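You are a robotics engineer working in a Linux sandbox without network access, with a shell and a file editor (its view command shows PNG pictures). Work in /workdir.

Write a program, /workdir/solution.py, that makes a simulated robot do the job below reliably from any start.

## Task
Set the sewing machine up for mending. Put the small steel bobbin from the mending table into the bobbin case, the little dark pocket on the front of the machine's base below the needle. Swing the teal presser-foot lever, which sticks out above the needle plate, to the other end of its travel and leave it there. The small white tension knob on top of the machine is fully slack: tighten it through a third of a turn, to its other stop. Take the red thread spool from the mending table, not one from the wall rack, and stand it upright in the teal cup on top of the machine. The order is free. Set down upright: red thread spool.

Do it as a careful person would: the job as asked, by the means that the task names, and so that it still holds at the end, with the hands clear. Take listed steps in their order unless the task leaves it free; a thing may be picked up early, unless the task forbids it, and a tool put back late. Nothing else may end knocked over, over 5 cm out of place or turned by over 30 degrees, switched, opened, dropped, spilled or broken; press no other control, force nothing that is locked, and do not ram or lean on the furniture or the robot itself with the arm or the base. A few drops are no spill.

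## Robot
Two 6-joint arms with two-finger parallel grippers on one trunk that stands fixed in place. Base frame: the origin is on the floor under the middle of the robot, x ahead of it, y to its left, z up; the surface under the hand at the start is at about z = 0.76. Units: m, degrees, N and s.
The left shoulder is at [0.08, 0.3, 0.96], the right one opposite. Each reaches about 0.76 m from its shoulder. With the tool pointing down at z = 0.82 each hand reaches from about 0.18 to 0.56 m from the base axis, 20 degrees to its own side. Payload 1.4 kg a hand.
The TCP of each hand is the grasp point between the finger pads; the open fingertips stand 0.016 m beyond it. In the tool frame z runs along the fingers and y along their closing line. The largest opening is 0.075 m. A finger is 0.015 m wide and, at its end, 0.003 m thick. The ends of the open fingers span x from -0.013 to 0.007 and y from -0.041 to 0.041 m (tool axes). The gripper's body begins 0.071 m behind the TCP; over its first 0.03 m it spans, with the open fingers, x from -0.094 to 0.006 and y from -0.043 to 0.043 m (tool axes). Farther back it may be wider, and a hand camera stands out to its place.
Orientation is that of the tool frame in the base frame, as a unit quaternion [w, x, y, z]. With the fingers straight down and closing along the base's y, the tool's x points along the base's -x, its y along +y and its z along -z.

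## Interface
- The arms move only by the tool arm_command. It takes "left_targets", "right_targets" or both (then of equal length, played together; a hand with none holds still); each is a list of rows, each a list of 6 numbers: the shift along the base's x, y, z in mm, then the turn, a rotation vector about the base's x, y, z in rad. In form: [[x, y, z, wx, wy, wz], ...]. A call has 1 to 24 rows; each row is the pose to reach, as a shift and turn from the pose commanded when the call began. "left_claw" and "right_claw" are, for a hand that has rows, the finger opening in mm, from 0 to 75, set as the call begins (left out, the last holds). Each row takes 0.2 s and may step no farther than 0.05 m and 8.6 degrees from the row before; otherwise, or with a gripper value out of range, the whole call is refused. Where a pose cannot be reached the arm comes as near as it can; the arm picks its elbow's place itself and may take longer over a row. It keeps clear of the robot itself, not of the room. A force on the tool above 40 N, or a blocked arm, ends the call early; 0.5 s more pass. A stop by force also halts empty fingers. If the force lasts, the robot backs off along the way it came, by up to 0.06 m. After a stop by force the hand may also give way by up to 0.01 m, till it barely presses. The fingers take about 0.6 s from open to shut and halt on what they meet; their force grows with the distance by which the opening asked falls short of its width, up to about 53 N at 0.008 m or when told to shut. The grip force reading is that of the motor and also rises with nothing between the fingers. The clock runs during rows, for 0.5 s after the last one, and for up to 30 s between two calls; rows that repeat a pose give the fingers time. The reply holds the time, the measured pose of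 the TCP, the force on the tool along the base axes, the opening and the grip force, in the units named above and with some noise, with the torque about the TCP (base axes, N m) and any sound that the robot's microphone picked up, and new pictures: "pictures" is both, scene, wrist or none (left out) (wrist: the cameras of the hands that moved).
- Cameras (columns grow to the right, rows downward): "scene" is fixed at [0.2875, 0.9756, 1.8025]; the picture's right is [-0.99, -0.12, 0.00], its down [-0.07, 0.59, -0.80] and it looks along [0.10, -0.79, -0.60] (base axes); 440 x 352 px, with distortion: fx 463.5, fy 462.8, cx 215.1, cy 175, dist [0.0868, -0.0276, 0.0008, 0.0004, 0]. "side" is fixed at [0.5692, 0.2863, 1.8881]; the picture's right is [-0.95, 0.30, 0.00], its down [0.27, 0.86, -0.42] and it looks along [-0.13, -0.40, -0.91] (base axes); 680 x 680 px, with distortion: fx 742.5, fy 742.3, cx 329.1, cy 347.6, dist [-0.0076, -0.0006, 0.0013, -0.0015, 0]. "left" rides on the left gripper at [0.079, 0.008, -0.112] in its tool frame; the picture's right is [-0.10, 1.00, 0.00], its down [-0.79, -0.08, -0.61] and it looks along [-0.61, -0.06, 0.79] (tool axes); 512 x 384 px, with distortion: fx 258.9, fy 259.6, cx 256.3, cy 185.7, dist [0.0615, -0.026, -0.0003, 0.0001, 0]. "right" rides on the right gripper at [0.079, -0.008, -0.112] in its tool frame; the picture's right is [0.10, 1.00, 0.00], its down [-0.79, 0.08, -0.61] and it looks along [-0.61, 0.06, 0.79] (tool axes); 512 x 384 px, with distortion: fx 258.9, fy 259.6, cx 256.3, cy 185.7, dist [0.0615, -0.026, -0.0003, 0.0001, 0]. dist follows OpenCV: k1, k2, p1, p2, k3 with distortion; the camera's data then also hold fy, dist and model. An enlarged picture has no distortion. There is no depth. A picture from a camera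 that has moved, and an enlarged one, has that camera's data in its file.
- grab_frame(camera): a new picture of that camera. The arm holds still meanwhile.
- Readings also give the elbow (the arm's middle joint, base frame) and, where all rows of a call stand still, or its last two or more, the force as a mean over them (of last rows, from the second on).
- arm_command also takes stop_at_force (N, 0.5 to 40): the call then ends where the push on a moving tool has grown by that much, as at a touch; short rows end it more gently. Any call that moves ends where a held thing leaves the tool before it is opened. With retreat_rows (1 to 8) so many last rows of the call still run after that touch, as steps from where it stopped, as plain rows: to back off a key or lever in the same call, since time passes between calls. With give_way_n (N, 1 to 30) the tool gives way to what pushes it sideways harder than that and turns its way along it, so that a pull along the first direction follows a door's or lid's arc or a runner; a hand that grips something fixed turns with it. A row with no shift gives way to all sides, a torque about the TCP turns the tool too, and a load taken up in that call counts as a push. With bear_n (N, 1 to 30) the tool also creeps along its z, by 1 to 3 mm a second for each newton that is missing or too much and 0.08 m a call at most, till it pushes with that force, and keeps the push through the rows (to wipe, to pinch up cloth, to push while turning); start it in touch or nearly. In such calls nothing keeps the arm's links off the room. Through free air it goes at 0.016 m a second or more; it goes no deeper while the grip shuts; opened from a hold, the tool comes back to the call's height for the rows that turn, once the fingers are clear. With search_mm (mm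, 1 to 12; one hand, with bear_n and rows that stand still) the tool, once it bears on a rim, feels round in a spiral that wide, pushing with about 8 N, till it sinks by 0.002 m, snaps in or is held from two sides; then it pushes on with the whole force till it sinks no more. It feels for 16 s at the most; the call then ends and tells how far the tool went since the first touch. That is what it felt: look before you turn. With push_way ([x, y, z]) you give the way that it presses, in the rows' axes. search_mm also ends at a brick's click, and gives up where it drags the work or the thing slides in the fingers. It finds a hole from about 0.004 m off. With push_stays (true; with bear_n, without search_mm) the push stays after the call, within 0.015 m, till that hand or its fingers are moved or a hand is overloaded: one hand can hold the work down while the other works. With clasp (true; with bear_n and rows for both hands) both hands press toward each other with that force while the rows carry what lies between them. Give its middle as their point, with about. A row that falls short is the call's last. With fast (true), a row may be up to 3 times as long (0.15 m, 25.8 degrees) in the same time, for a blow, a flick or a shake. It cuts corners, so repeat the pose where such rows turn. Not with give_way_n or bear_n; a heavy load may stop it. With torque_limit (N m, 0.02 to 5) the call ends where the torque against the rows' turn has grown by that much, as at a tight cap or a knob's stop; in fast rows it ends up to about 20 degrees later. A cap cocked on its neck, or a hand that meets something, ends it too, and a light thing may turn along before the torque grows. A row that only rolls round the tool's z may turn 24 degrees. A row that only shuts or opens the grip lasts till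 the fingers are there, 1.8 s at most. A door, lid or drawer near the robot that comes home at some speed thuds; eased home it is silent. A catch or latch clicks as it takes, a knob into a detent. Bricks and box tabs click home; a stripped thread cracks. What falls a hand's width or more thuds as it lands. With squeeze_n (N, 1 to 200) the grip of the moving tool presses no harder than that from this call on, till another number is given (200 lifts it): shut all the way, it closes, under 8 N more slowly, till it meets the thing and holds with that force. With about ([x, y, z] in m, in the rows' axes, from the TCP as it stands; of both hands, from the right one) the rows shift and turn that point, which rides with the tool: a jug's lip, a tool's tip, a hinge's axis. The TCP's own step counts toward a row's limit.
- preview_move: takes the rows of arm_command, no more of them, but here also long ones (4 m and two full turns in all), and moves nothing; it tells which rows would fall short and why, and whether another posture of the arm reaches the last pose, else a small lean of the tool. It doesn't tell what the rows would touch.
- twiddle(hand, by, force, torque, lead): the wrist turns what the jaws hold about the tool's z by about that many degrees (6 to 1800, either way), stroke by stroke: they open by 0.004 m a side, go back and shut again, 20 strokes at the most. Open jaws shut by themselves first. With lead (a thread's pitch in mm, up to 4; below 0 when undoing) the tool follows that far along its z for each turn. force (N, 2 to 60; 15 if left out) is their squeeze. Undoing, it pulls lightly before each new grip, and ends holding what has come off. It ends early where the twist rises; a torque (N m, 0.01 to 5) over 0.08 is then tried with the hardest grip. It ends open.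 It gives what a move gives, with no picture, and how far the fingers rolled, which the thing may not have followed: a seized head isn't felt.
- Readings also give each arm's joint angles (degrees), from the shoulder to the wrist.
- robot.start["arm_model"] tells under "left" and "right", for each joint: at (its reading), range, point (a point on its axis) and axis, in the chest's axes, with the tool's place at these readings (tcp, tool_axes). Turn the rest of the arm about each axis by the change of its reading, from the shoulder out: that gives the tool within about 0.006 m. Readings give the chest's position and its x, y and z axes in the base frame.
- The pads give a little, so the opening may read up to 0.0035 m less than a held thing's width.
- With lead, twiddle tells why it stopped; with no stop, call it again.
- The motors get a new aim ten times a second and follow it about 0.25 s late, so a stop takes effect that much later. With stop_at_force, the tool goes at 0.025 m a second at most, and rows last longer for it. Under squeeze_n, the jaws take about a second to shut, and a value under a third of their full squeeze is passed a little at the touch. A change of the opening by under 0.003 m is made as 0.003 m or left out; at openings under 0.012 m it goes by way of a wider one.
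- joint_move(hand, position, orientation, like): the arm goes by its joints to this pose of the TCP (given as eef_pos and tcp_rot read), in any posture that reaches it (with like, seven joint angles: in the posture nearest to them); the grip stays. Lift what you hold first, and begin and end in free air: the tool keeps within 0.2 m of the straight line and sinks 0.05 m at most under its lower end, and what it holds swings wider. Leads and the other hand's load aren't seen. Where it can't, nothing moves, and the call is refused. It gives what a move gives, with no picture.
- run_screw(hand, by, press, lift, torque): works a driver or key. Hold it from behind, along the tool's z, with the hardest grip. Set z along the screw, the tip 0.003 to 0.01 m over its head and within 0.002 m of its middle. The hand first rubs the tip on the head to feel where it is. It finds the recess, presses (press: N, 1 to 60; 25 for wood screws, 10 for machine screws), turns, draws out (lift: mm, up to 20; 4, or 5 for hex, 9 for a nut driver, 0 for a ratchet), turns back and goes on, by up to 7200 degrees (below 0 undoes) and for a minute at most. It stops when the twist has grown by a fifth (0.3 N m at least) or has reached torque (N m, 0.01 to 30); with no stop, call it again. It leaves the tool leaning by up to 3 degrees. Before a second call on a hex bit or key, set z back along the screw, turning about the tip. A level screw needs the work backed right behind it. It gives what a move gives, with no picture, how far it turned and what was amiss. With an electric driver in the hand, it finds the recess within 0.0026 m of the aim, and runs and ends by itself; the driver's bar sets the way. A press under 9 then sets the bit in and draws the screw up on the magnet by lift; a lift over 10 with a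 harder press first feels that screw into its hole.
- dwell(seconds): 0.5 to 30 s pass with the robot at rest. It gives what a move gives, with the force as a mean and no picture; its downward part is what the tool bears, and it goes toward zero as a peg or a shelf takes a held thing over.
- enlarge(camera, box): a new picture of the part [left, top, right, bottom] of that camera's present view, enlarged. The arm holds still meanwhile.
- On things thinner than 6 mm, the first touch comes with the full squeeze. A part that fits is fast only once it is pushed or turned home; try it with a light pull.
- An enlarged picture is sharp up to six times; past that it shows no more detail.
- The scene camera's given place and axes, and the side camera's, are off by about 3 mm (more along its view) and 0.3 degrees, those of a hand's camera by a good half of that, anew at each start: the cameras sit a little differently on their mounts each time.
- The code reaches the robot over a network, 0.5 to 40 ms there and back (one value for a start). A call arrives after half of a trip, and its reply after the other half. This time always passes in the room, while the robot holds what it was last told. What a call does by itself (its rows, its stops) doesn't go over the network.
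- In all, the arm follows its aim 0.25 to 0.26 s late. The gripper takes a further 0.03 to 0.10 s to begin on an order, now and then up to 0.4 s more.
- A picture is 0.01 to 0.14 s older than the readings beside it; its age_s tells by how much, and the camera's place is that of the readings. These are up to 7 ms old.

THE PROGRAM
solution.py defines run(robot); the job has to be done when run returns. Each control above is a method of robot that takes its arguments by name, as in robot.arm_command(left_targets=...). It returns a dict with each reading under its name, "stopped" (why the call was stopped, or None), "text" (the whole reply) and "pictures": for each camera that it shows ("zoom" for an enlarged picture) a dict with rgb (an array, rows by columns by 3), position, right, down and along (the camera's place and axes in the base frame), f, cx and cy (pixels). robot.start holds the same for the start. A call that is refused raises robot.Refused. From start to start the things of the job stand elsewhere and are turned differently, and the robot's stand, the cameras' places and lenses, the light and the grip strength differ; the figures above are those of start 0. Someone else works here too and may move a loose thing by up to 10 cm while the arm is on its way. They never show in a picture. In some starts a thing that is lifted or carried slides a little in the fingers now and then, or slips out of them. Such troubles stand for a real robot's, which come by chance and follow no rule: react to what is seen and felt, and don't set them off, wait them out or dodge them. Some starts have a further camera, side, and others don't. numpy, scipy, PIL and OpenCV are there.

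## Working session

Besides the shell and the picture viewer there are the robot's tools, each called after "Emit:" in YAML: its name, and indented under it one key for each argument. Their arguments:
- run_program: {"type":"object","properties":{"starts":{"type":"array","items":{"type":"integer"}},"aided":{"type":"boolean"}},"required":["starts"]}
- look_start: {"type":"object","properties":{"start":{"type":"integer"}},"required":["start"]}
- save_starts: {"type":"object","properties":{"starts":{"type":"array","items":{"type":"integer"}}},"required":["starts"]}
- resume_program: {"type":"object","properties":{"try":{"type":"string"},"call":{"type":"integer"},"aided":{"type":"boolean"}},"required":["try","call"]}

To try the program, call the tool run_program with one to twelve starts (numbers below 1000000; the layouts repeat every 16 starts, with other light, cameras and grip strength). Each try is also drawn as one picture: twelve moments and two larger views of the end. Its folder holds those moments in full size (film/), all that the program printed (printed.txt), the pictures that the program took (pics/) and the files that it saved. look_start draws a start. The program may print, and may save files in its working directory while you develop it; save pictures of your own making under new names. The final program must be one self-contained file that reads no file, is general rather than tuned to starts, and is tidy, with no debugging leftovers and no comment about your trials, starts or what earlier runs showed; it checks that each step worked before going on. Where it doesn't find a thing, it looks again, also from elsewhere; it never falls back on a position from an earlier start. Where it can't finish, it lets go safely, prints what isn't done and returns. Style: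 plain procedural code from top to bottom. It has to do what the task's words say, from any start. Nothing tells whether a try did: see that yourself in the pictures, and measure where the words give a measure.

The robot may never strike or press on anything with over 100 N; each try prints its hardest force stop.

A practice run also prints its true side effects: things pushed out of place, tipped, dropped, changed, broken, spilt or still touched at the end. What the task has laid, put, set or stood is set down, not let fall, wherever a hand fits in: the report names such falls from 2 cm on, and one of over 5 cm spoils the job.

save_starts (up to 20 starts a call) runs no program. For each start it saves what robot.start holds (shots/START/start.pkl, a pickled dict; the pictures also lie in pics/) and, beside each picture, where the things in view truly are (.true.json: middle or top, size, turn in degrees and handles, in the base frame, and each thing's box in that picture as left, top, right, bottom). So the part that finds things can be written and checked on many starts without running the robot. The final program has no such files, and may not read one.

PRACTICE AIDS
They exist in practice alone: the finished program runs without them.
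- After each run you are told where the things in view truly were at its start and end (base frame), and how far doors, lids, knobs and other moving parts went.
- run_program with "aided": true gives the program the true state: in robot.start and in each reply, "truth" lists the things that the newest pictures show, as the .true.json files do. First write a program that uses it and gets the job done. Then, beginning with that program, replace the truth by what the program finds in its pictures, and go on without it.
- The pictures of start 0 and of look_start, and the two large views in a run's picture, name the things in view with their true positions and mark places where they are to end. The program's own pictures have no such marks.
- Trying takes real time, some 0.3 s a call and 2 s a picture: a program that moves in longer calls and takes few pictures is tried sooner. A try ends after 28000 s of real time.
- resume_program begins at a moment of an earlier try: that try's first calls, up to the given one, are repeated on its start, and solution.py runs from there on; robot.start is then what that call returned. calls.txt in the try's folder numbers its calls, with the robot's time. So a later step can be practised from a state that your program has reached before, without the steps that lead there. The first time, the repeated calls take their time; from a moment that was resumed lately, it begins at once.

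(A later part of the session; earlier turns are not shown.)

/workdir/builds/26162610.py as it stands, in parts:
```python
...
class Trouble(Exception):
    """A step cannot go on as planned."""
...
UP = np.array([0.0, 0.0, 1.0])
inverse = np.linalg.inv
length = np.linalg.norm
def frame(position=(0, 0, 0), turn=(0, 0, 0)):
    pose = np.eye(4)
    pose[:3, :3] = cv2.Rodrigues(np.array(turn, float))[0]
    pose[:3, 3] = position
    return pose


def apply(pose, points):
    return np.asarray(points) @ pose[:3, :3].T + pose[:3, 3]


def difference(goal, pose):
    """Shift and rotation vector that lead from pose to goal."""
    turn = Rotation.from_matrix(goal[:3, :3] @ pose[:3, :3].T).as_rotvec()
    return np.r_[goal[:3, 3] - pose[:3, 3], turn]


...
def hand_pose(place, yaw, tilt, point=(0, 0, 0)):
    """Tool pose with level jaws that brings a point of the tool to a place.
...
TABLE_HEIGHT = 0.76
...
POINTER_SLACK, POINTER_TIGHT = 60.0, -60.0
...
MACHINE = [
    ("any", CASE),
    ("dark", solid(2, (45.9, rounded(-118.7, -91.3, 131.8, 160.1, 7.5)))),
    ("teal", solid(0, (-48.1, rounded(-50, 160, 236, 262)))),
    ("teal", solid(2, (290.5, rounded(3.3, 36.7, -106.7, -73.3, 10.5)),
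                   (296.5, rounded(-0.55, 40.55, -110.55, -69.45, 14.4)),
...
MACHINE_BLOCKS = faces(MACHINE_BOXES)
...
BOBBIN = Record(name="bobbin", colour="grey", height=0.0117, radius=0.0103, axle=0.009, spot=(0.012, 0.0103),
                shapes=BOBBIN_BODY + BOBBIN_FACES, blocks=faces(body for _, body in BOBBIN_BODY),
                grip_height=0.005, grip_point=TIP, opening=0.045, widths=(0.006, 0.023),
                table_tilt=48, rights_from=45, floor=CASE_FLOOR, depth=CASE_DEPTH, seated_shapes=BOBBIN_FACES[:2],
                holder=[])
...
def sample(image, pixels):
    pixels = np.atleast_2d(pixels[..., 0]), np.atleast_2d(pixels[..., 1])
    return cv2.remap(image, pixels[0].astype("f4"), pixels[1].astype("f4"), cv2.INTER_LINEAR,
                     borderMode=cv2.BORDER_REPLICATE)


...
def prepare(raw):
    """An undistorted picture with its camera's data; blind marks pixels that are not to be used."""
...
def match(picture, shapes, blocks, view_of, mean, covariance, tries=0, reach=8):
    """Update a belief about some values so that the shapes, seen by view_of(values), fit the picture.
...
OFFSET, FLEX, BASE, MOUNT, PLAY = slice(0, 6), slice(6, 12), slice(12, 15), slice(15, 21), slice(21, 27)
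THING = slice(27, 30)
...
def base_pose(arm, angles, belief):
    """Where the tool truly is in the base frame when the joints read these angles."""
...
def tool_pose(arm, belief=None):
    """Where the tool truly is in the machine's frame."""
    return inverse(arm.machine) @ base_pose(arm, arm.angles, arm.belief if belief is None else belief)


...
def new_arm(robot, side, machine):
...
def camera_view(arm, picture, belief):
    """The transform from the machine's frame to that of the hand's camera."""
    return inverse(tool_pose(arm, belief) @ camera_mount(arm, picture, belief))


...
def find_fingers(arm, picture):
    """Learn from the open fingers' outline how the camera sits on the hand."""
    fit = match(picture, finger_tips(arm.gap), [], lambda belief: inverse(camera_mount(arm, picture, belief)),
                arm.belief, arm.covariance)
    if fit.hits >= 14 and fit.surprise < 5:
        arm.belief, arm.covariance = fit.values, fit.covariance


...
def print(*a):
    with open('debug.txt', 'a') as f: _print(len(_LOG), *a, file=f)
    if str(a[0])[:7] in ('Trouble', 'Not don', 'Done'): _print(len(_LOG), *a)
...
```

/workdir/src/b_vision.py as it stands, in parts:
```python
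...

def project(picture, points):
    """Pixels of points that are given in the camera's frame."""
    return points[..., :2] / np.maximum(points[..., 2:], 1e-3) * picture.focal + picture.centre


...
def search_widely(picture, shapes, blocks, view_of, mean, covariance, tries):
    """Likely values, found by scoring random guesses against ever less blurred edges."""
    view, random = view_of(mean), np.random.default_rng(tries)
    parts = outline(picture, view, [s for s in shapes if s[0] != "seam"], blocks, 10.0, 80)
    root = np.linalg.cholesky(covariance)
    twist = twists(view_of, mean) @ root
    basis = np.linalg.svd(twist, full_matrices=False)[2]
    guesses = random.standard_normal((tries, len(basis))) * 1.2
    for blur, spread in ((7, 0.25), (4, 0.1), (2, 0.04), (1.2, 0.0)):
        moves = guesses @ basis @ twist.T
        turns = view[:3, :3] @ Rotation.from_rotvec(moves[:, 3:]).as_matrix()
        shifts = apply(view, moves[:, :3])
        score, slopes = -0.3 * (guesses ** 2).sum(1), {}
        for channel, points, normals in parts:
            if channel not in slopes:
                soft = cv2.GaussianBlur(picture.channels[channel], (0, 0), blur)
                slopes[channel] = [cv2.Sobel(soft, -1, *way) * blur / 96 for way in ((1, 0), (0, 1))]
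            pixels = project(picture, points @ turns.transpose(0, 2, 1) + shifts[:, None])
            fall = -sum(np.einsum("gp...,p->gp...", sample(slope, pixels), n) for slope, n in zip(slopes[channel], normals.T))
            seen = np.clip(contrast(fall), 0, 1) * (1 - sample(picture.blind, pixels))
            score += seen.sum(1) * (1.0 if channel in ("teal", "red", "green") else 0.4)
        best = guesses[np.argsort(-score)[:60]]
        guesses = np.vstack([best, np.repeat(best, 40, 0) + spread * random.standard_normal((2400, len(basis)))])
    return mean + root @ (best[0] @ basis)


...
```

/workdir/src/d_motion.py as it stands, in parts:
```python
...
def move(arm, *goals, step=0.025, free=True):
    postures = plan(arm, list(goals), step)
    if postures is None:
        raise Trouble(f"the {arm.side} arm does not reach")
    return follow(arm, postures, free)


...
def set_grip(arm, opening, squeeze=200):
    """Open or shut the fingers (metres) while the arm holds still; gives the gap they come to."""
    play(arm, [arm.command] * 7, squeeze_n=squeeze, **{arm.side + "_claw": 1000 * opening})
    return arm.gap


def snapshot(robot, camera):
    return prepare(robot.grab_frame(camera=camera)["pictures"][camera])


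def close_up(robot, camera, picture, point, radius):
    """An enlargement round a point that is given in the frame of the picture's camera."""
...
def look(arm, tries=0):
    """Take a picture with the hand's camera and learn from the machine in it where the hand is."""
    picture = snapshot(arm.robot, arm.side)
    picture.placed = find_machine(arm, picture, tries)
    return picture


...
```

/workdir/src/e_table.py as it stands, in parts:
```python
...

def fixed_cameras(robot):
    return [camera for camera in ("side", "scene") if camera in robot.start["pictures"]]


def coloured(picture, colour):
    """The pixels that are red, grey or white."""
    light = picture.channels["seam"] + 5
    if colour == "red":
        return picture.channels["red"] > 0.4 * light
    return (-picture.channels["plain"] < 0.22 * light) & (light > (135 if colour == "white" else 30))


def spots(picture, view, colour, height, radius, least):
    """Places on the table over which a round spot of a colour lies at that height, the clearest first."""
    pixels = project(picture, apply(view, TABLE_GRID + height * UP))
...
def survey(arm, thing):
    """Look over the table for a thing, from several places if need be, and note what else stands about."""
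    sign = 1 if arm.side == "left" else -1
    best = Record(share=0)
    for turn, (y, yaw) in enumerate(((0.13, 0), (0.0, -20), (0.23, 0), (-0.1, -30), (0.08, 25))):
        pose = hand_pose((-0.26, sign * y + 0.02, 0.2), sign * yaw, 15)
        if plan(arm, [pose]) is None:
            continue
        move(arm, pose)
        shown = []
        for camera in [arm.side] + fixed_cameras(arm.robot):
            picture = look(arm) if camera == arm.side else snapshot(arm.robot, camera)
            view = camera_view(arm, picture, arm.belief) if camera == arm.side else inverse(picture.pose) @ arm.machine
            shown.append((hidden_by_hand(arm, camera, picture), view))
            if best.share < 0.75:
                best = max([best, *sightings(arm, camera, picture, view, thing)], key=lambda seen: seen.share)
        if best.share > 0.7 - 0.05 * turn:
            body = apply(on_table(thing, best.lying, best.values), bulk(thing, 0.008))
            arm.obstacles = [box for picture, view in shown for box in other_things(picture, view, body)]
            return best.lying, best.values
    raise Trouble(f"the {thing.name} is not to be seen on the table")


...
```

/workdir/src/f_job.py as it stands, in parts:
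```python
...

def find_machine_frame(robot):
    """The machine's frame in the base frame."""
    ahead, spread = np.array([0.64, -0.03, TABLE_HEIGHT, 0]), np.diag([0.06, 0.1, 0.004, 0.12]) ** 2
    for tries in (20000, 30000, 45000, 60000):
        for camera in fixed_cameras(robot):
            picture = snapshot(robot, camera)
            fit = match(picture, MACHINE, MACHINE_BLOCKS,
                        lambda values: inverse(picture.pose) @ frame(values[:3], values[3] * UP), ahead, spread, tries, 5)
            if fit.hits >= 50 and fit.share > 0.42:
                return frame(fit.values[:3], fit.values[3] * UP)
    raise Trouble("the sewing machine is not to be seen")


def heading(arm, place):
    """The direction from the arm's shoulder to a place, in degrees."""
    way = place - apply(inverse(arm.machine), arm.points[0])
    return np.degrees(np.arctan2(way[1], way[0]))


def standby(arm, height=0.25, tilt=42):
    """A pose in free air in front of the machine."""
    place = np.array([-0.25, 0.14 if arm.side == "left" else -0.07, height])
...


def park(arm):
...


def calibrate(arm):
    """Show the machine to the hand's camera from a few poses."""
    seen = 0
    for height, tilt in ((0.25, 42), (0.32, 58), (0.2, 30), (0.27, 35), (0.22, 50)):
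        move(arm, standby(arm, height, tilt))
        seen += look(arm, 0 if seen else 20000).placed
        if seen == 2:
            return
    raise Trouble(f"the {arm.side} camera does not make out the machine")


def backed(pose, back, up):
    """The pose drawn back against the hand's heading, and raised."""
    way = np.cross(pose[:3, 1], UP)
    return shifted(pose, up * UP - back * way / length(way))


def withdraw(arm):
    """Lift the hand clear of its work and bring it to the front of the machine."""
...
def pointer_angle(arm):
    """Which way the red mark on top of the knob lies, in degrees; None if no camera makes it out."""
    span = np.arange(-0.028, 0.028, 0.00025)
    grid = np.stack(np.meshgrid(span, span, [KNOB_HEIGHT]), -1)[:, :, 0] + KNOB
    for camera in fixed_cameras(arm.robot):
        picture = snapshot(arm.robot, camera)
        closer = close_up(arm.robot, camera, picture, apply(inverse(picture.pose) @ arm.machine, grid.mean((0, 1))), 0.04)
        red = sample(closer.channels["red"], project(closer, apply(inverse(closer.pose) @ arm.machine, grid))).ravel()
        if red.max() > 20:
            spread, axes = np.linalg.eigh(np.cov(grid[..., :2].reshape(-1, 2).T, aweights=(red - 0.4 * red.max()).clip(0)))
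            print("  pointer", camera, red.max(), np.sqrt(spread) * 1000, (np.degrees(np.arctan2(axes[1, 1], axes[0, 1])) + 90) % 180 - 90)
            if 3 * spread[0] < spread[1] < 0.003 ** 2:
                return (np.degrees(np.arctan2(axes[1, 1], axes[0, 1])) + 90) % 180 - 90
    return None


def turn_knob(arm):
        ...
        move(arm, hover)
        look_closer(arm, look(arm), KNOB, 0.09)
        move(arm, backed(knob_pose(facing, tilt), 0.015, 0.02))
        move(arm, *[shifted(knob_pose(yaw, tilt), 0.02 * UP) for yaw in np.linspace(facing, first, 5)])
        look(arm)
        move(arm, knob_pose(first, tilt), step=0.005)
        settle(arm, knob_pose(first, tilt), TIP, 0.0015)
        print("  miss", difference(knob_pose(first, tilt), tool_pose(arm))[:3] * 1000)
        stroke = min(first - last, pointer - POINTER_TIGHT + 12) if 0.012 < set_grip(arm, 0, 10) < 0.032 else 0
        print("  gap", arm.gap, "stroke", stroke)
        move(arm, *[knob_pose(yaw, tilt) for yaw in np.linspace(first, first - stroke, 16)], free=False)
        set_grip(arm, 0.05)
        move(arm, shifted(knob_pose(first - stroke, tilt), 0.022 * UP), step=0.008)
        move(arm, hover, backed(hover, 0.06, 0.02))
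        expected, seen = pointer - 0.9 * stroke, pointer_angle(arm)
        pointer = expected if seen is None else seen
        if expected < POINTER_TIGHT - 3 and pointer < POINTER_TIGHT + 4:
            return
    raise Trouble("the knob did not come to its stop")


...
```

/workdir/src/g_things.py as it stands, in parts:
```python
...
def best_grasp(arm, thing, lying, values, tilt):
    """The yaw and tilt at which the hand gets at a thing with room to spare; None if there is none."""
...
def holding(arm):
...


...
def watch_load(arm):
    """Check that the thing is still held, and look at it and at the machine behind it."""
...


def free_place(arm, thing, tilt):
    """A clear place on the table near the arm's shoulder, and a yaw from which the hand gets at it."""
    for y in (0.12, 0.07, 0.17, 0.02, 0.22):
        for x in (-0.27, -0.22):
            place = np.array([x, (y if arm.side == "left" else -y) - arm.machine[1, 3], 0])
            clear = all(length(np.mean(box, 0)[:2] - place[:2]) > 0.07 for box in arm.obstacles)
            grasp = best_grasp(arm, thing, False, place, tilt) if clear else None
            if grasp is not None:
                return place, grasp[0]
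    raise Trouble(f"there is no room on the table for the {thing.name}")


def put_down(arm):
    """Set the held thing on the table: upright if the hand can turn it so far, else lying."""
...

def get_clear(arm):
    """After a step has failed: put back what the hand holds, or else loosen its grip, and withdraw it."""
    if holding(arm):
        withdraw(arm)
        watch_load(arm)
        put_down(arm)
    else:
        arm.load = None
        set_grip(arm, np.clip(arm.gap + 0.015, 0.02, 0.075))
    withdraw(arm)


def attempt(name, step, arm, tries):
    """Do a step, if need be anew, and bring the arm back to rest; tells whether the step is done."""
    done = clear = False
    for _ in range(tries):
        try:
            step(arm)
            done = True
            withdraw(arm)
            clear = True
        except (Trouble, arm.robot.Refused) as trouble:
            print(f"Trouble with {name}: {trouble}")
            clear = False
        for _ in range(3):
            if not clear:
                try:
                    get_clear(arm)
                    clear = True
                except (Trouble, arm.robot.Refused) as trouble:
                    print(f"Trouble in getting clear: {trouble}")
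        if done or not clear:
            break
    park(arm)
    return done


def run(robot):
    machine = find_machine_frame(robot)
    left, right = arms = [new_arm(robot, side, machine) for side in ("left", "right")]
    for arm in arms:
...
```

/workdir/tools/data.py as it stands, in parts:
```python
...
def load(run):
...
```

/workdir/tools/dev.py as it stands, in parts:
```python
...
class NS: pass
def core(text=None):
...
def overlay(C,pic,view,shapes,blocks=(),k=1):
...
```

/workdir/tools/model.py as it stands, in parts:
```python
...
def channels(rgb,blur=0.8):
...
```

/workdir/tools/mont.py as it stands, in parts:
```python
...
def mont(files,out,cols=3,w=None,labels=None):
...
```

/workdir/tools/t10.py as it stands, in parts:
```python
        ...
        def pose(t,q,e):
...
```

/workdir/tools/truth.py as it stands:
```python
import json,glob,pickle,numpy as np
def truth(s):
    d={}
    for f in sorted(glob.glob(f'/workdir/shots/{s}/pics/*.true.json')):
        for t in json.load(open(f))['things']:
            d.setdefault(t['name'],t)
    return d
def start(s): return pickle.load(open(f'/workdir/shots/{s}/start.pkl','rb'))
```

Emit:
run_program:
  starts: [9]
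  aided: true

```text
start 9: the program ran to its end; ended at 34 s after 28 calls; force stops 0; side effects: none; picture: runs/016_start9/film.png
truly, at the start (base frame, m): wound bobbin middle [0.457, 0.002, 0.766], turned 68.0 degrees; sewing machine bobbin case top [0.543, 0.096, 0.792], turned -90.0 degrees; sewing machine foot lever middle [0.589, 0.052, 0.948], turned to 0.0 degrees (shut 0.0, open 35.0); sewing machine tension dial middle [0.658, 0.01, 1.06], turned to 0.0 degrees (shut 0.0, open 120.0); red thread spool middle [0.453, -0.121, 0.787], turned -126.0 degrees; sewing machine spool cup top [0.668, -0.14, 1.052], turned -90.0 degrees; blue thread spool middle [0.448, -0.3, 0.787], turned 0.0 degrees; white thread spool middle [0.458, -0.34, 0.787], turned 0.0 degrees; denim patch middle [0.447, 0.293, 0.761], its own corners [[0.488, 0.216, 0.761], [0.513, 0.342, 0.761], [0.408, 0.369, 0.761], [0.384, 0.243, 0.761]], 100% lying open; sewing machine power switch middle [0.556, -0.2, 0.796], turned to -0.0 degrees (shut 0.0, open 20.0); sewing machine stitch dial middle [0.581, -0.175, 0.9], turned to 0.0 degrees (shut 0.0, open 120.0); bobbin winder button middle [0.56, -0.47, 0.797], slid to -0.0 (shut 0.0, open 0.003); bobbin winder spindle middle [0.6, -0.43, 0.8], turned to -0.0 degrees (shut 0.0, open 360.0); bobbin winder middle [0.588, -0.47, 0.788], turned -90.0 degrees; sewing machine hand wheel middle [0.658, -0.252, 1.0], turned to -0.0 degrees (shut 0.0, open 360.0); sewing machine start button middle [0.604, 0.098, 0.94], slid to -0.0 (shut 0.0, open 0.003)
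truly, at the end (base frame, m): wound bobbin middle [0.457, 0.002, 0.766], turned 68.0 degrees; sewing machine bobbin case top [0.543, 0.096, 0.792], turned -90.0 degrees; sewing machine foot lever middle [0.589, 0.052, 0.948], turned to 0.0 degrees (shut 0.0, open 35.0); sewing machine tension dial middle [0.658, 0.01, 1.06], turned to 0.0 degrees (shut 0.0, open 120.0); red thread spool middle [0.453, -0.121, 0.787], turned -126.0 degrees; sewing machine spool cup top [0.668, -0.14, 1.052], turned -90.0 degrees; blue thread spool middle [0.448, -0.3, 0.787], turned 0.0 degrees; white thread spool middle [0.458, -0.34, 0.787], turned 0.0 degrees; sewing machine power switch middle [0.556, -0.2, 0.796], turned to -0.0 degrees (shut 0.0, open 20.0); sewing machine stitch dial middle [0.581, -0.175, 0.9], turned to 0.0 degrees (shut 0.0, open 120.0); sewing machine start button middle [0.604, 0.098, 0.94], slid to -0.0 (shut 0.0, open 0.003); bobbin winder button middle [0.56, -0.47, 0.797], slid to -0.0 (shut 0.0, open 0.003); bobbin winder spindle middle [0.6, -0.43, 0.8], turned to -0.0 degrees (shut 0.0, open 360.0); sewing machine needle bar middle [0.636, 0.096, 0.914], slid to -0.0 (shut 0.0, open 0.024); bobbin winder middle [0.588, -0.47, 0.788], turned -90.0 degrees; sewing machine hand wheel middle [0.658, -0.252, 1.0], turned to -0.0 degrees (shut 0.0, open 360.0)
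truly, parts that move: sewing machine foot lever turns from 0 (shut) to 35 (open) degrees: 0 at the start, 0 to 0 on the way, 0 at the end; sewing machine tension dial turns from 0 (shut) to 120 (open) degrees: 0 at the start, 0 to 0 on the way, 0 at the end; sewing machine power switch turns from 0 (shut) to 20 (open) degrees: -0 at the start, -0 to -0 on the way, -0 at the end; sewing machine stitch dial turns from 0 (shut) to 120 (open) degrees: 0 at the start, 0 to 0 on the way, 0 at the end; bobbin winder button slides from 0 (shut) to 3 (open) mm: -0 at the start, -0 to -0 on the way, -0 at the end; bobbin winder spindle turns from 0 (shut) to 360 (open) degrees: -0 at the start, -0 to -0 on the way, -0 at the end; sewing machine hand wheel turns from 0 (shut) to 360 (open) degrees: -0 at the start, -0 to -0 on the way, -0 at the end; sewing machine start button slides from 0 (shut) to 3 (open) mm: -0 at the start, -0 to -0 on the way, -0 at the end
10 Trouble before [-1.5  0.  -6.7  0.4  0.7 -0.3] [ 2.  -0.8 -1.6  0.1  0.5  0.2]
11 Trouble after renew [ 1.2 -0.9 -0.4  0.1  0.4  0. ]
14 Trouble renewed [-2.4  1.  -6.1  0.2  0.4  0.2] [-0.9 -0.  -1.7  0.2 -0.   0.2]
15 Trouble the left arm was stopped: stopped in row 1 (left hand): the force on the tool changed by as much as was asked; the commanded pose now lies on the row's line, as far along as the tool got time: 16.6
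left_eef_pos: [0.4043, 0.0894, 1.0667]
left_tcp_rot: [0.353, 0.206, 0.91, -0.064]
left_force: [-1.6, 0.8, -0.7]
left_moment: [0.0, -0.01, -0.04]
left_finger_gap: 0.075
left_grasp_force: 0.0
left_joint angles: [33.8, 2.2, 0.0, 89.8, 46.4, 97.2, 5.5]
left_elbow: [0.0852, 0.2831, 1.2242]
right_eef_pos: [0.3983, -0.2969, 0.8836]
right_tcp_rot: [0.003, -0.005, 1.0, 0.004]
right_force: [-0.4,
18 Trouble stopped [ 1.1 -1.6  0.4 -0.4 -0.   0.2] [ 3.8 -1.3 -0.9 -0.1  0.1  0.4]
19 Trouble after renew [ 1.5 -1.   0.7 -0.3 -0.2  0.4] time: 21.3
left_eef_pos: [0.4031, 0.0916, 1.0626]
left_tcp_rot: [0.348, 0.207, 0.912, -0.059]
left_force: [-4.8, 3.2, -4.8]
left_moment: [-0.03, -0.01, -0.01]
left_finger_gap: 0.075
left_grasp_force: 
22 Trouble renewed [-0.2  1.5 -3.1  0.2 -0.  -0.1] [ 1.   0.9  0.2 -0.   0.1  0.1]
25 Trouble falsified [ 10.7   0.4 -14.6   0.1   2.3  -0.2] [ 10.5  -2.5 -12.2   0.2   2.4  -0.3]
29 Trouble renewed [-1.3  0.1 -6.8  0.4  0.4  0.2] [ 0.5 -2.4  1.   0.1  0.2 -0. ]
```

```bash
cd /workdir; cat > tools/t35.py <<'E'
from dev import *
from truth import *
import time
C=core()
for s in sorted(os.listdir('/workdir/shots'),key=int):
    T=truth(s); st=start(s)
    if 'sewing machine tension dial' not in T: continue
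    O=np.array(T['sewing machine tension dial']['pivot'])-C.KNOB
    pic=C.prepare(st['pictures']['scene']); out=[]
    ahead, spread = np.array([0.64, -0.03, .76, 0]), np.diag([0.06, 0.1, 0.004, 0.12]) ** 2
    for tries in (20000,30000,45000):
        f=C.match(pic,C.MACHINE,C.MACHINE_BLOCKS,lambda v:C.inverse(pic.pose)@C.frame(v[:3],v[3]*C.UP),ahead,spread,tries,5)
        out.append('%s %d %.2f'%((np.r_[(f.values[:3]-O)*1000,f.values[3]*57]).round(0),f.hits,f.share))
        if f.hits>=50 and f.share>.42: break
    print(s,pic.pose[:3,3].round(1),' | '.join(out))
E
cd tools; timeout 550 python3 t35.py
```

```text
0 [0.3 1.  1.8] [ 6. -3.  4.  0.] 73 0.45
1 [ 0.7 -0.6  1.6] [-1. -2. -0. -0.] 84 0.76
2 [0.5 0.7 2. ] [ 3. -4. -6. -0.] 67 0.45
3 [ 0.6 -0.5  1.7] [ 3. -2. -5. -0.] 82 0.68
4 [0.5 0.1 1.9] [ 2.  2. -6. -0.] 116 0.67
5 [0.5 0.2 1.9] [ 0. -3. -6. -0.] 95 0.51
6 [ 0.7 -0.6  1.6] [-2. -1. -1.  0.] 83 0.74
7 [0.4 0.5 1.8] [ 0. -1. -3. -0.] 131 0.66
8 [0.4 0.6 1.7] [ 5.  0. -4. -0.] 111 0.59
9 [0.6 0.5 1.7] [ 9. -7. -3. -0.] 85 0.50
10 [ 0.1 -0.4  1.7] [-3. -0. -0.  0.] 130 0.62
11 [0.1 0.4 1.7] [ 6. -4. -5. -0.] 129 0.73
12 [0.2 0.4 1.7] [ 3. -4.  2. -0.] 136 0.76
13 [ 0.6 -0.1  1.9] [-4.  1. -1. -0.] 92 0.56Traceback (most recent call last):
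  File "/workdir/tools/t35.py", line 12, in <module>
    f=C.match(pic,C.MACHINE,C.MACHINE_BLOCKS,lambda v:C.inverse(pic.pose)@C.frame(v[:3],v[3]*C.UP),ahead,spread,tries,5)
  File "core", line 348, in match
  File "core", line 335, in search_widely
  File "core", line 335, in <genexpr>
  File "core", line 181, in sample
cv2.error: OpenCV(4.12.0) /io/opencv/modules/imgproc/src/imgwarp.cpp:1713: error: (-215:Assertion failed) dst.cols < SHRT_MAX && dst.rows < SHRT_MAX && src.cols < SHRT_MAX && src.rows < SHRT_MAX in function 'remap'
```

```bash
cd /workdir; python3 - <<'E'
p='src/b_vision.py'; s=open(p).read()
s=s.replace("    view, random = view_of(mean), np.random.default_rng(tries)\n","    view = view_of(mean)\n").replace("random.standard_normal","RANDOM.standard_normal")
s=s.replace('''def project(picture, points):''','''RANDOM = np.random.default_rng(0)


def project(picture, points):''')
open(p,'w').write(s)
E
cat > tools/t35.py <<'E'
from dev import *
from truth import *
import time
C=core(); ims=[];lab=[]
for s in sorted(os.listdir('/workdir/shots'),key=int):
    T=truth(s); st=start(s)
    if 'sewing machine tension dial' not in T: continue
    O=np.array(T['sewing machine tension dial']['pivot'])-C.KNOB
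    pic=C.prepare(st['pictures']['scene']); out=[]
    ahead, spread = np.array([0.64, -0.03, .76, 0]), np.diag([0.06, 0.1, 0.004, 0.12]) ** 2
    for tries in (20000,20000,20000):
        f=C.match(pic,C.MACHINE,C.MACHINE_BLOCKS,lambda v:C.inverse(pic.pose)@C.frame(v[:3],v[3]*C.UP),ahead,spread,tries,5)
        out.append('%.0f %d %.2f'%(np.linalg.norm(f.values[:3]-O)*1000,f.hits,f.share))
    print(s,' | '.join(out),end='   ;  ')
    if f.share<.46: ims.append(overlay(C,pic,C.inverse(pic.pose)@C.frame(f.values[:3],f.values[3]*C.UP),C.MACHINE,C.MACHINE_BLOCKS,2)); lab.append(s)
mont(ims[:6],'../tmp/m.png',3,600,lab)
E
cd tools; timeout 550 python3 t35.py
```

```text
0 8 73 0.45 | 8 73 0.45 | 8 73 0.45   ;  1 2 84 0.76 | 2 85 0.77 | 2 83 0.75   ;  2 8 67 0.45 | 8 67 0.45 | 8 67 0.45   ;  3 6 82 0.68 | 6 83 0.69 | 6 83 0.69   ;  4 6 117 0.68 | 6 117 0.68 | 6 118 0.69   ;  5 7 96 0.52 | 7 95 0.51 | 7 95 0.51   ;  6 3 83 0.74 | 2 84 0.75 | 3 82 0.73   ;  7 3 131 0.66 | 3 131 0.66 | 3 131 0.66   ;  8 7 111 0.59 | 6 111 0.59 | 6 113 0.60   ;  9 12 85 0.50 | 12 85 0.50 | 12 85 0.50   ;  10 3 129 0.62 | 3 129 0.62 | 3 128 0.61   ;  11 9 130 0.74 | 9 130 0.74 | 9 130 0.74   ;  12 6 136 0.76 | 6 135 0.75 | 6 136 0.76   ;  13 4 92 0.56 | 4 92 0.56 | 4 92 0.56   ;  14 309 13 0.15 | 309 13 0.15 | 310 15 0.18   ;  15 4 138 0.64 | 4 137 0.64 | 4 137 0.64   ;  16 8 116 0.70 | 8 116 0.70 | 8 116 0.70   ;  17 5 141 0.77 | 6 140 0.76 | 6 141 0.77   ;  18 4 104 0.56 | 4 104 0.56 | 4 104 0.56   ;  19 8 125 0.62 | 8 125 0.62 | 8 124 0.62   ;  20 8 85 0.52 | 8 85 0.52 | 8 85 0.52   ;  21 4 97 0.62 | 3 97 0.62 | 4 97 0.62   ;  22 5 80 0.70 | 5 79 0.69 | 5 80 0.70   ;  23 8 54 0.39 | 9 53 0.38 | 8 55 0.40   ;  24 5 153 0.73 | 5 153 0.73 | 5 153 0.73   ;  25 9 97 0.58 | 9 94 0.56 | 9 94 0.56   ;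  26 4 117 0.62 | 4 117 0.62 | 4 116 0.61   ;  27 6 146 0.74 | 6 146 0.74 | 6 147 0.75   ;  28 9 96 0.59 | 9 96 0.59 | 9 95 0.58   ;  29 6 92 0.62 | 6 93 0.63 | 6 92 0.62   ;  30 12 105 0.74 | 12 105 0.74 | 12 105 0.74   ;  31 13 85 0.59 | 13 87 0.61 | 13 86 0.60   ;  1000 4 98 0.49 | 5 99 0.49 | 5 99 0.49   ;  5003 11 102 0.72 | 11 102 0.72 | 11 102 0.72   ;  77777 3 101 0.65 | 3 101 0.65 | 3 101 0.65   ;  123461 3 97 0.58 | 3 97 0.58 | 3 97 0.58   ;  
```

View /workdir/tmp/m.png

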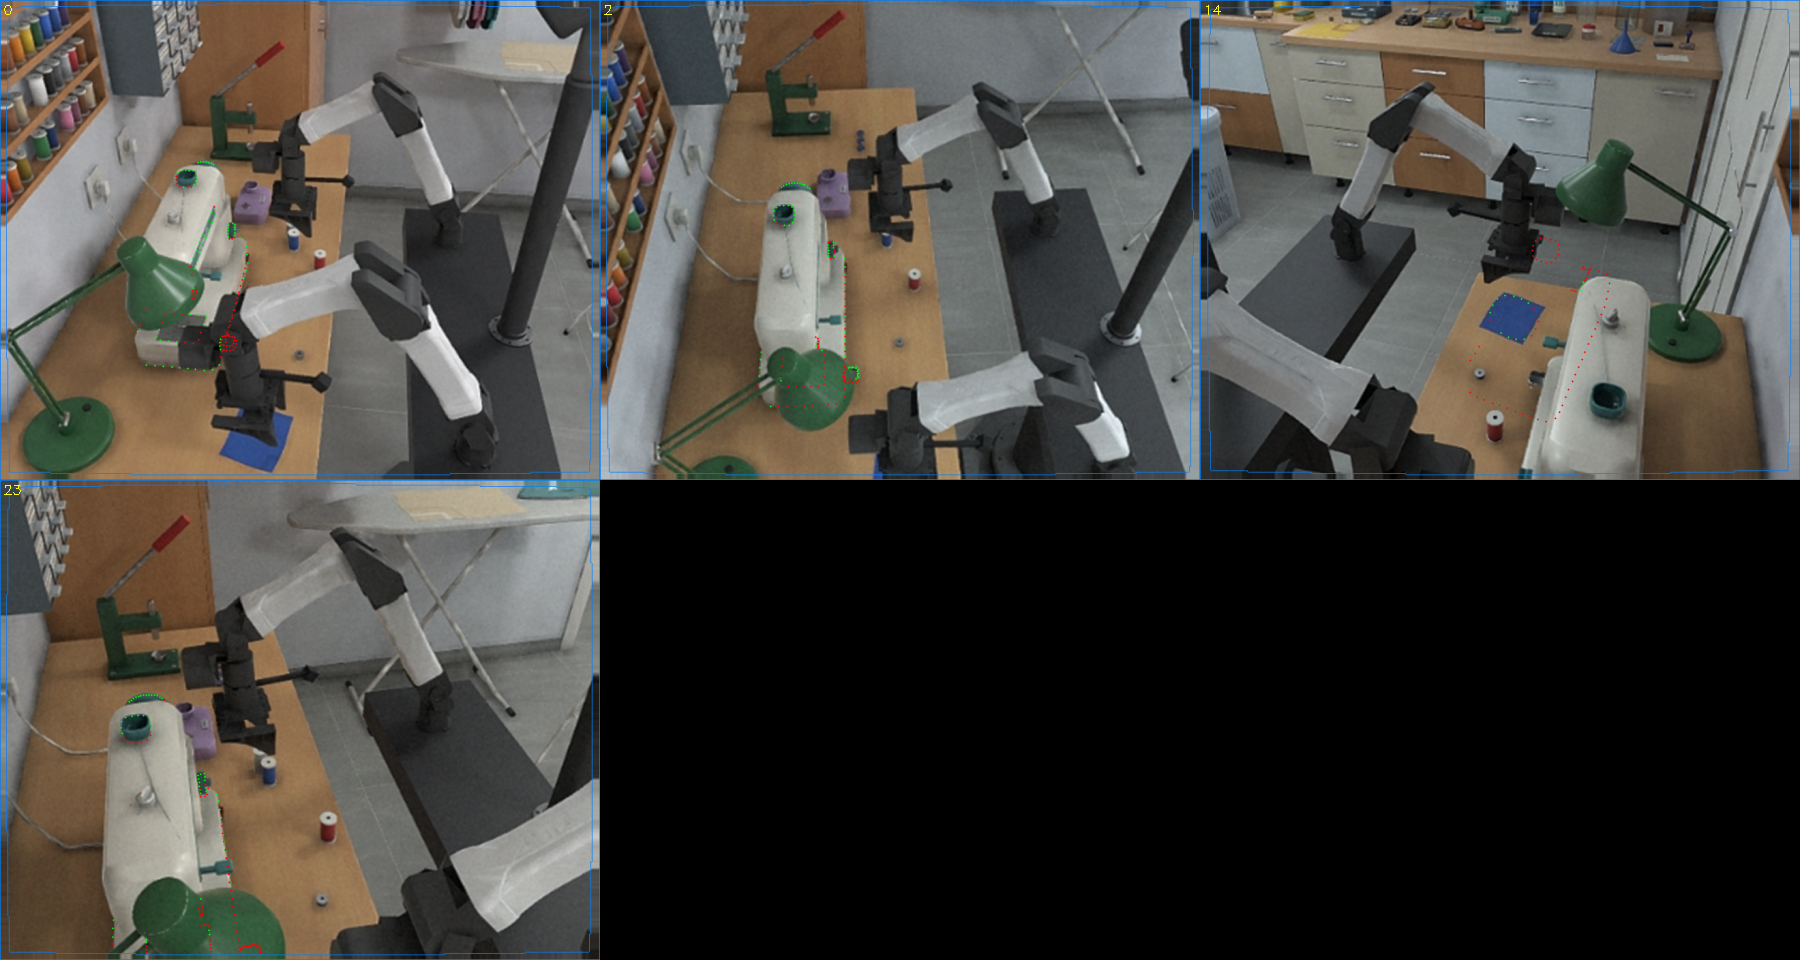

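```bash
cd /workdir; python3 - <<'E'
p='src/f_job.py'; s=open(p).read()
a=s.index('def find_machine_frame'); b=s.index('def heading(')
s=s[:a]+'''SEARCH_MIDDLE = np.array([0.64, 0.0, TABLE_HEIGHT])
SEARCH_SPREAD = np.array([0.06, 0.1, 0.004])


def find_machine_frame(robot):
    """The machine's frame in the base frame, as a fixed camera shows it; None if none makes it out."""
    for camera in 2 * fixed_cameras(robot):
        picture = snapshot(robot, camera)
        fit = match(picture, MACHINE, MACHINE_BLOCKS,
                    lambda values: inverse(picture.pose) @ frame(values[:3], values[3] * UP),
                    np.r_[SEARCH_MIDDLE, 0], np.diag(np.r_[SEARCH_SPREAD, 0.12]) ** 2, 25000, 5)
        if fit.hits >= 48 and fit.share > 0.35:
            return frame(fit.values[:3], fit.values[3] * UP)
    return None


'''+s[b:]
s=s.replace("seen += look(arm, 0 if seen else 20000).placed","seen += look(arm, 0 if seen else 25000).placed")
s=s.replace('''def backed(pose, back, up):''','''def get_ready(robot):
    """Find the machine and learn where each hand truly is; gives the left and the right arm."""
    machine = find_machine_frame(robot)
    arms = [new_arm(robot, side, frame(SEARCH_MIDDLE) if machine is None else machine) for side in ("left", "right")]
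    for arm in arms:
        find_fingers(arm, prepare(robot.start["pictures"][arm.side]))
        park(arm)
    for arm in arms:
        if machine is None:
            arm.covariance[BASE, BASE] += np.diag(SEARCH_SPREAD) ** 2
        calibrate(arm)
        if machine is None:
            # The search has put the machine's offset down to the arm's base: hand it over to the machine.
            offset = difference(base_pose(arm, arm.rest, arm.belief), arm.tool)[:3] * (1 - UP)
            arm.belief[BASE] -= offset
            arm.machine = frame(-offset) @ arm.machine
        print("machine", arm.machine[:3, 3] * 1000)
        park(arm)
    return arms


def backed(pose, back, up):''')
a=s.index('    for camera in fixed_cameras(arm.robot):\n        picture = snapshot(arm.robot, camera)\n        closer'); b=s.index('        if red.max() > 20:')
s=s[:a]+'''    for camera in fixed_cameras(arm.robot) + [arm.side]:
        if camera == arm.side:
            move(arm, standby(arm, 0.44, 55))
        picture, view = view_from(arm, camera)
        closer = close_up(arm.robot, camera, picture, apply(view, grid.mean((0, 1))), 0.04)
        seen = apply(inverse(closer.pose) @ picture.pose @ view, grid)
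        red = sample(closer.channels["red"], project(closer, seen)).ravel()
'''+s[b:]
s=s.replace('''        expected, seen = pointer - 0.9 * stroke, pointer_angle(arm)
        pointer = expected if seen is None else seen
''','''        seen = pointer_angle(arm)
        expected = pointer - (0.8 if seen is None else 0.9) * stroke
        pointer = expected if seen is None else seen
''')
s=s.replace("pointer - POINTER_TIGHT + 12) if","pointer - POINTER_TIGHT + 14) if")
open(p,'w').write(s)

p='src/e_table.py'; s=open(p).read()
s=s.replace('''            picture = look(arm) if camera == arm.side else snapshot(arm.robot, camera)
            view = camera_view(arm, picture, arm.belief) if camera == arm.side else inverse(picture.pose) @ arm.machine
''','''            picture, view = view_from(arm, camera)
''')
s=s.replace('''def fixed_cameras(robot):
    return [camera for camera in ("side", "scene") if camera in robot.start["pictures"]]


''','')
open(p,'w').write(s)
p='src/d_motion.py'; s=open(p).read()
s+='''

def fixed_cameras(robot):
    return [camera for camera in ("side", "scene") if camera in robot.start["pictures"]]


def view_from(arm, camera):
    """A new picture from the hand's or a fixed camera, and the transform from the machine's frame to its own."""
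    if camera == arm.side:
        picture = look(arm)
        return picture, camera_view(arm, picture, arm.belief)
    picture = snapshot(arm.robot, camera)
    return picture, inverse(picture.pose) @ arm.machine
'''
open(p,'w').write(s)

p='src/g_things.py'; s=open(p).read()
a=s.index('def get_clear')
s=s[:a]+'''def get_clear(arm):
    """Put back on the table what the hand still holds, or else loosen its grip, and withdraw it."""
    for _ in range(3):
        try:
            if holding(arm):
                withdraw(arm)
                watch_load(arm)
                put_down(arm)
            elif arm.gap < 0.04:
                arm.load = None
                set_grip(arm, arm.gap + 0.015)
            arm.load = None
            withdraw(arm)
            return
        except (Trouble, arm.robot.Refused) as trouble:
            print(f"Trouble in withdrawing: {trouble}")
    raise Trouble(f"the {arm.side} hand does not get clear")


def attempt(name, step, arm, tries):
    """Do a step, if need be anew, and bring the arm back to rest; tells whether the step is done."""
    done = False
    for _ in range(tries):
        try:
            step(arm)
            done = True
        except (Trouble, arm.robot.Refused) as trouble:
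            print(f"Trouble with the {name}: {trouble}")
        get_clear(arm)
        if done:
            break
    park(arm)
    return done


def run(robot):
    not_done = ["tension knob", "red spool", "presser-foot lever", "bobbin"]
    try:
        left, right = get_ready(robot)
        steps = [(turn_knob, max(left, right, key=knob_stroke), 2), (place_spool, right, 7),
                 (swing_lever, left, 2), (place_bobbin, left, 7)]
        for name, (step, arm, tries) in zip(list(not_done), steps):
            if attempt(name, step, arm, tries):
                not_done.remove(name)
    except (Trouble, robot.Refused) as trouble:
        print(f"Trouble: {trouble}")
    print("Not done: " + ", ".join(not_done) if not_done else "Done: the machine is set up.")
'''
s=s.replace('''    for y in (0.12, 0.07, 0.17, 0.02, 0.22):
        for x in (-0.27, -0.22):
            place = np.array([x, (y if arm.side == "left" else -y) - arm.machine[1, 3], 0])
            clear = all(length(np.mean(box, 0)[:2] - place[:2]) > 0.07 for box in arm.obstacles)
            grasp = best_grasp(arm, thing, False, place, tilt) if clear else None
            if grasp is not None:
                return place, grasp[0]
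''','''    sign = 1 if arm.side == "left" else -1
    places = [(x, sign * y - arm.machine[1, 3]) for y in (0.12, 0.07, 0.17, 0.02, 0.22) for x in (-0.27, -0.22)]
    places = [place for place in places if all(length(np.mean(box, 0)[:2] - place) > 0.07 for box in arm.obstacles)]
    for x, y in places + [arm.belief[THING][:2]]:
        grasp = best_grasp(arm, thing, False, (x, y, 0), tilt)
        if grasp is not None:
            return (x, y, 0), grasp[0]
''').replace('''"""A clear place on the table near the arm's shoulder, and a yaw from which the hand gets at it."""''','''"""A clear place on the table, near the arm's shoulder or else where the thing was, and a yaw to get at it."""''')
open(p,'w').write(s)
E
cat > exp/drop.py <<'E'
# dev: no side camera, hand-only machine search, induced drops
_fixed = fixed_cameras
def fixed_cameras(robot): return ["scene"]
def find_machine_frame(robot): return None
_pointer = pointer_angle
def pointer_angle(arm):
    global fixed_cameras
    keep = fixed_cameras; fixed_cameras = lambda robot: []
    a = _pointer(arm); fixed_cameras = keep
    print("  pointer by hand", a, "by scene", _pointer(arm))
    return a
_dropped = []
_near = bring_near
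def bring_near(arm, aim):
    thing = arm.load.thing
    if thing.name not in _dropped:
        _dropped.append(thing.name)
        p = tool_pose(arm)
        move(arm, hand_pose(p[:3, 3] + (-0.01, 0, 0.03), heading(arm, p[:3, 3]), 85 if thing is BOBBIN else 88))
        set_grip(arm, 0.06); set_grip(arm, 0)
        watch_load(arm)
    return _near(arm, aim)
E
python3 tools/build.py exp/drop.py
```

```text
1368 lines
```

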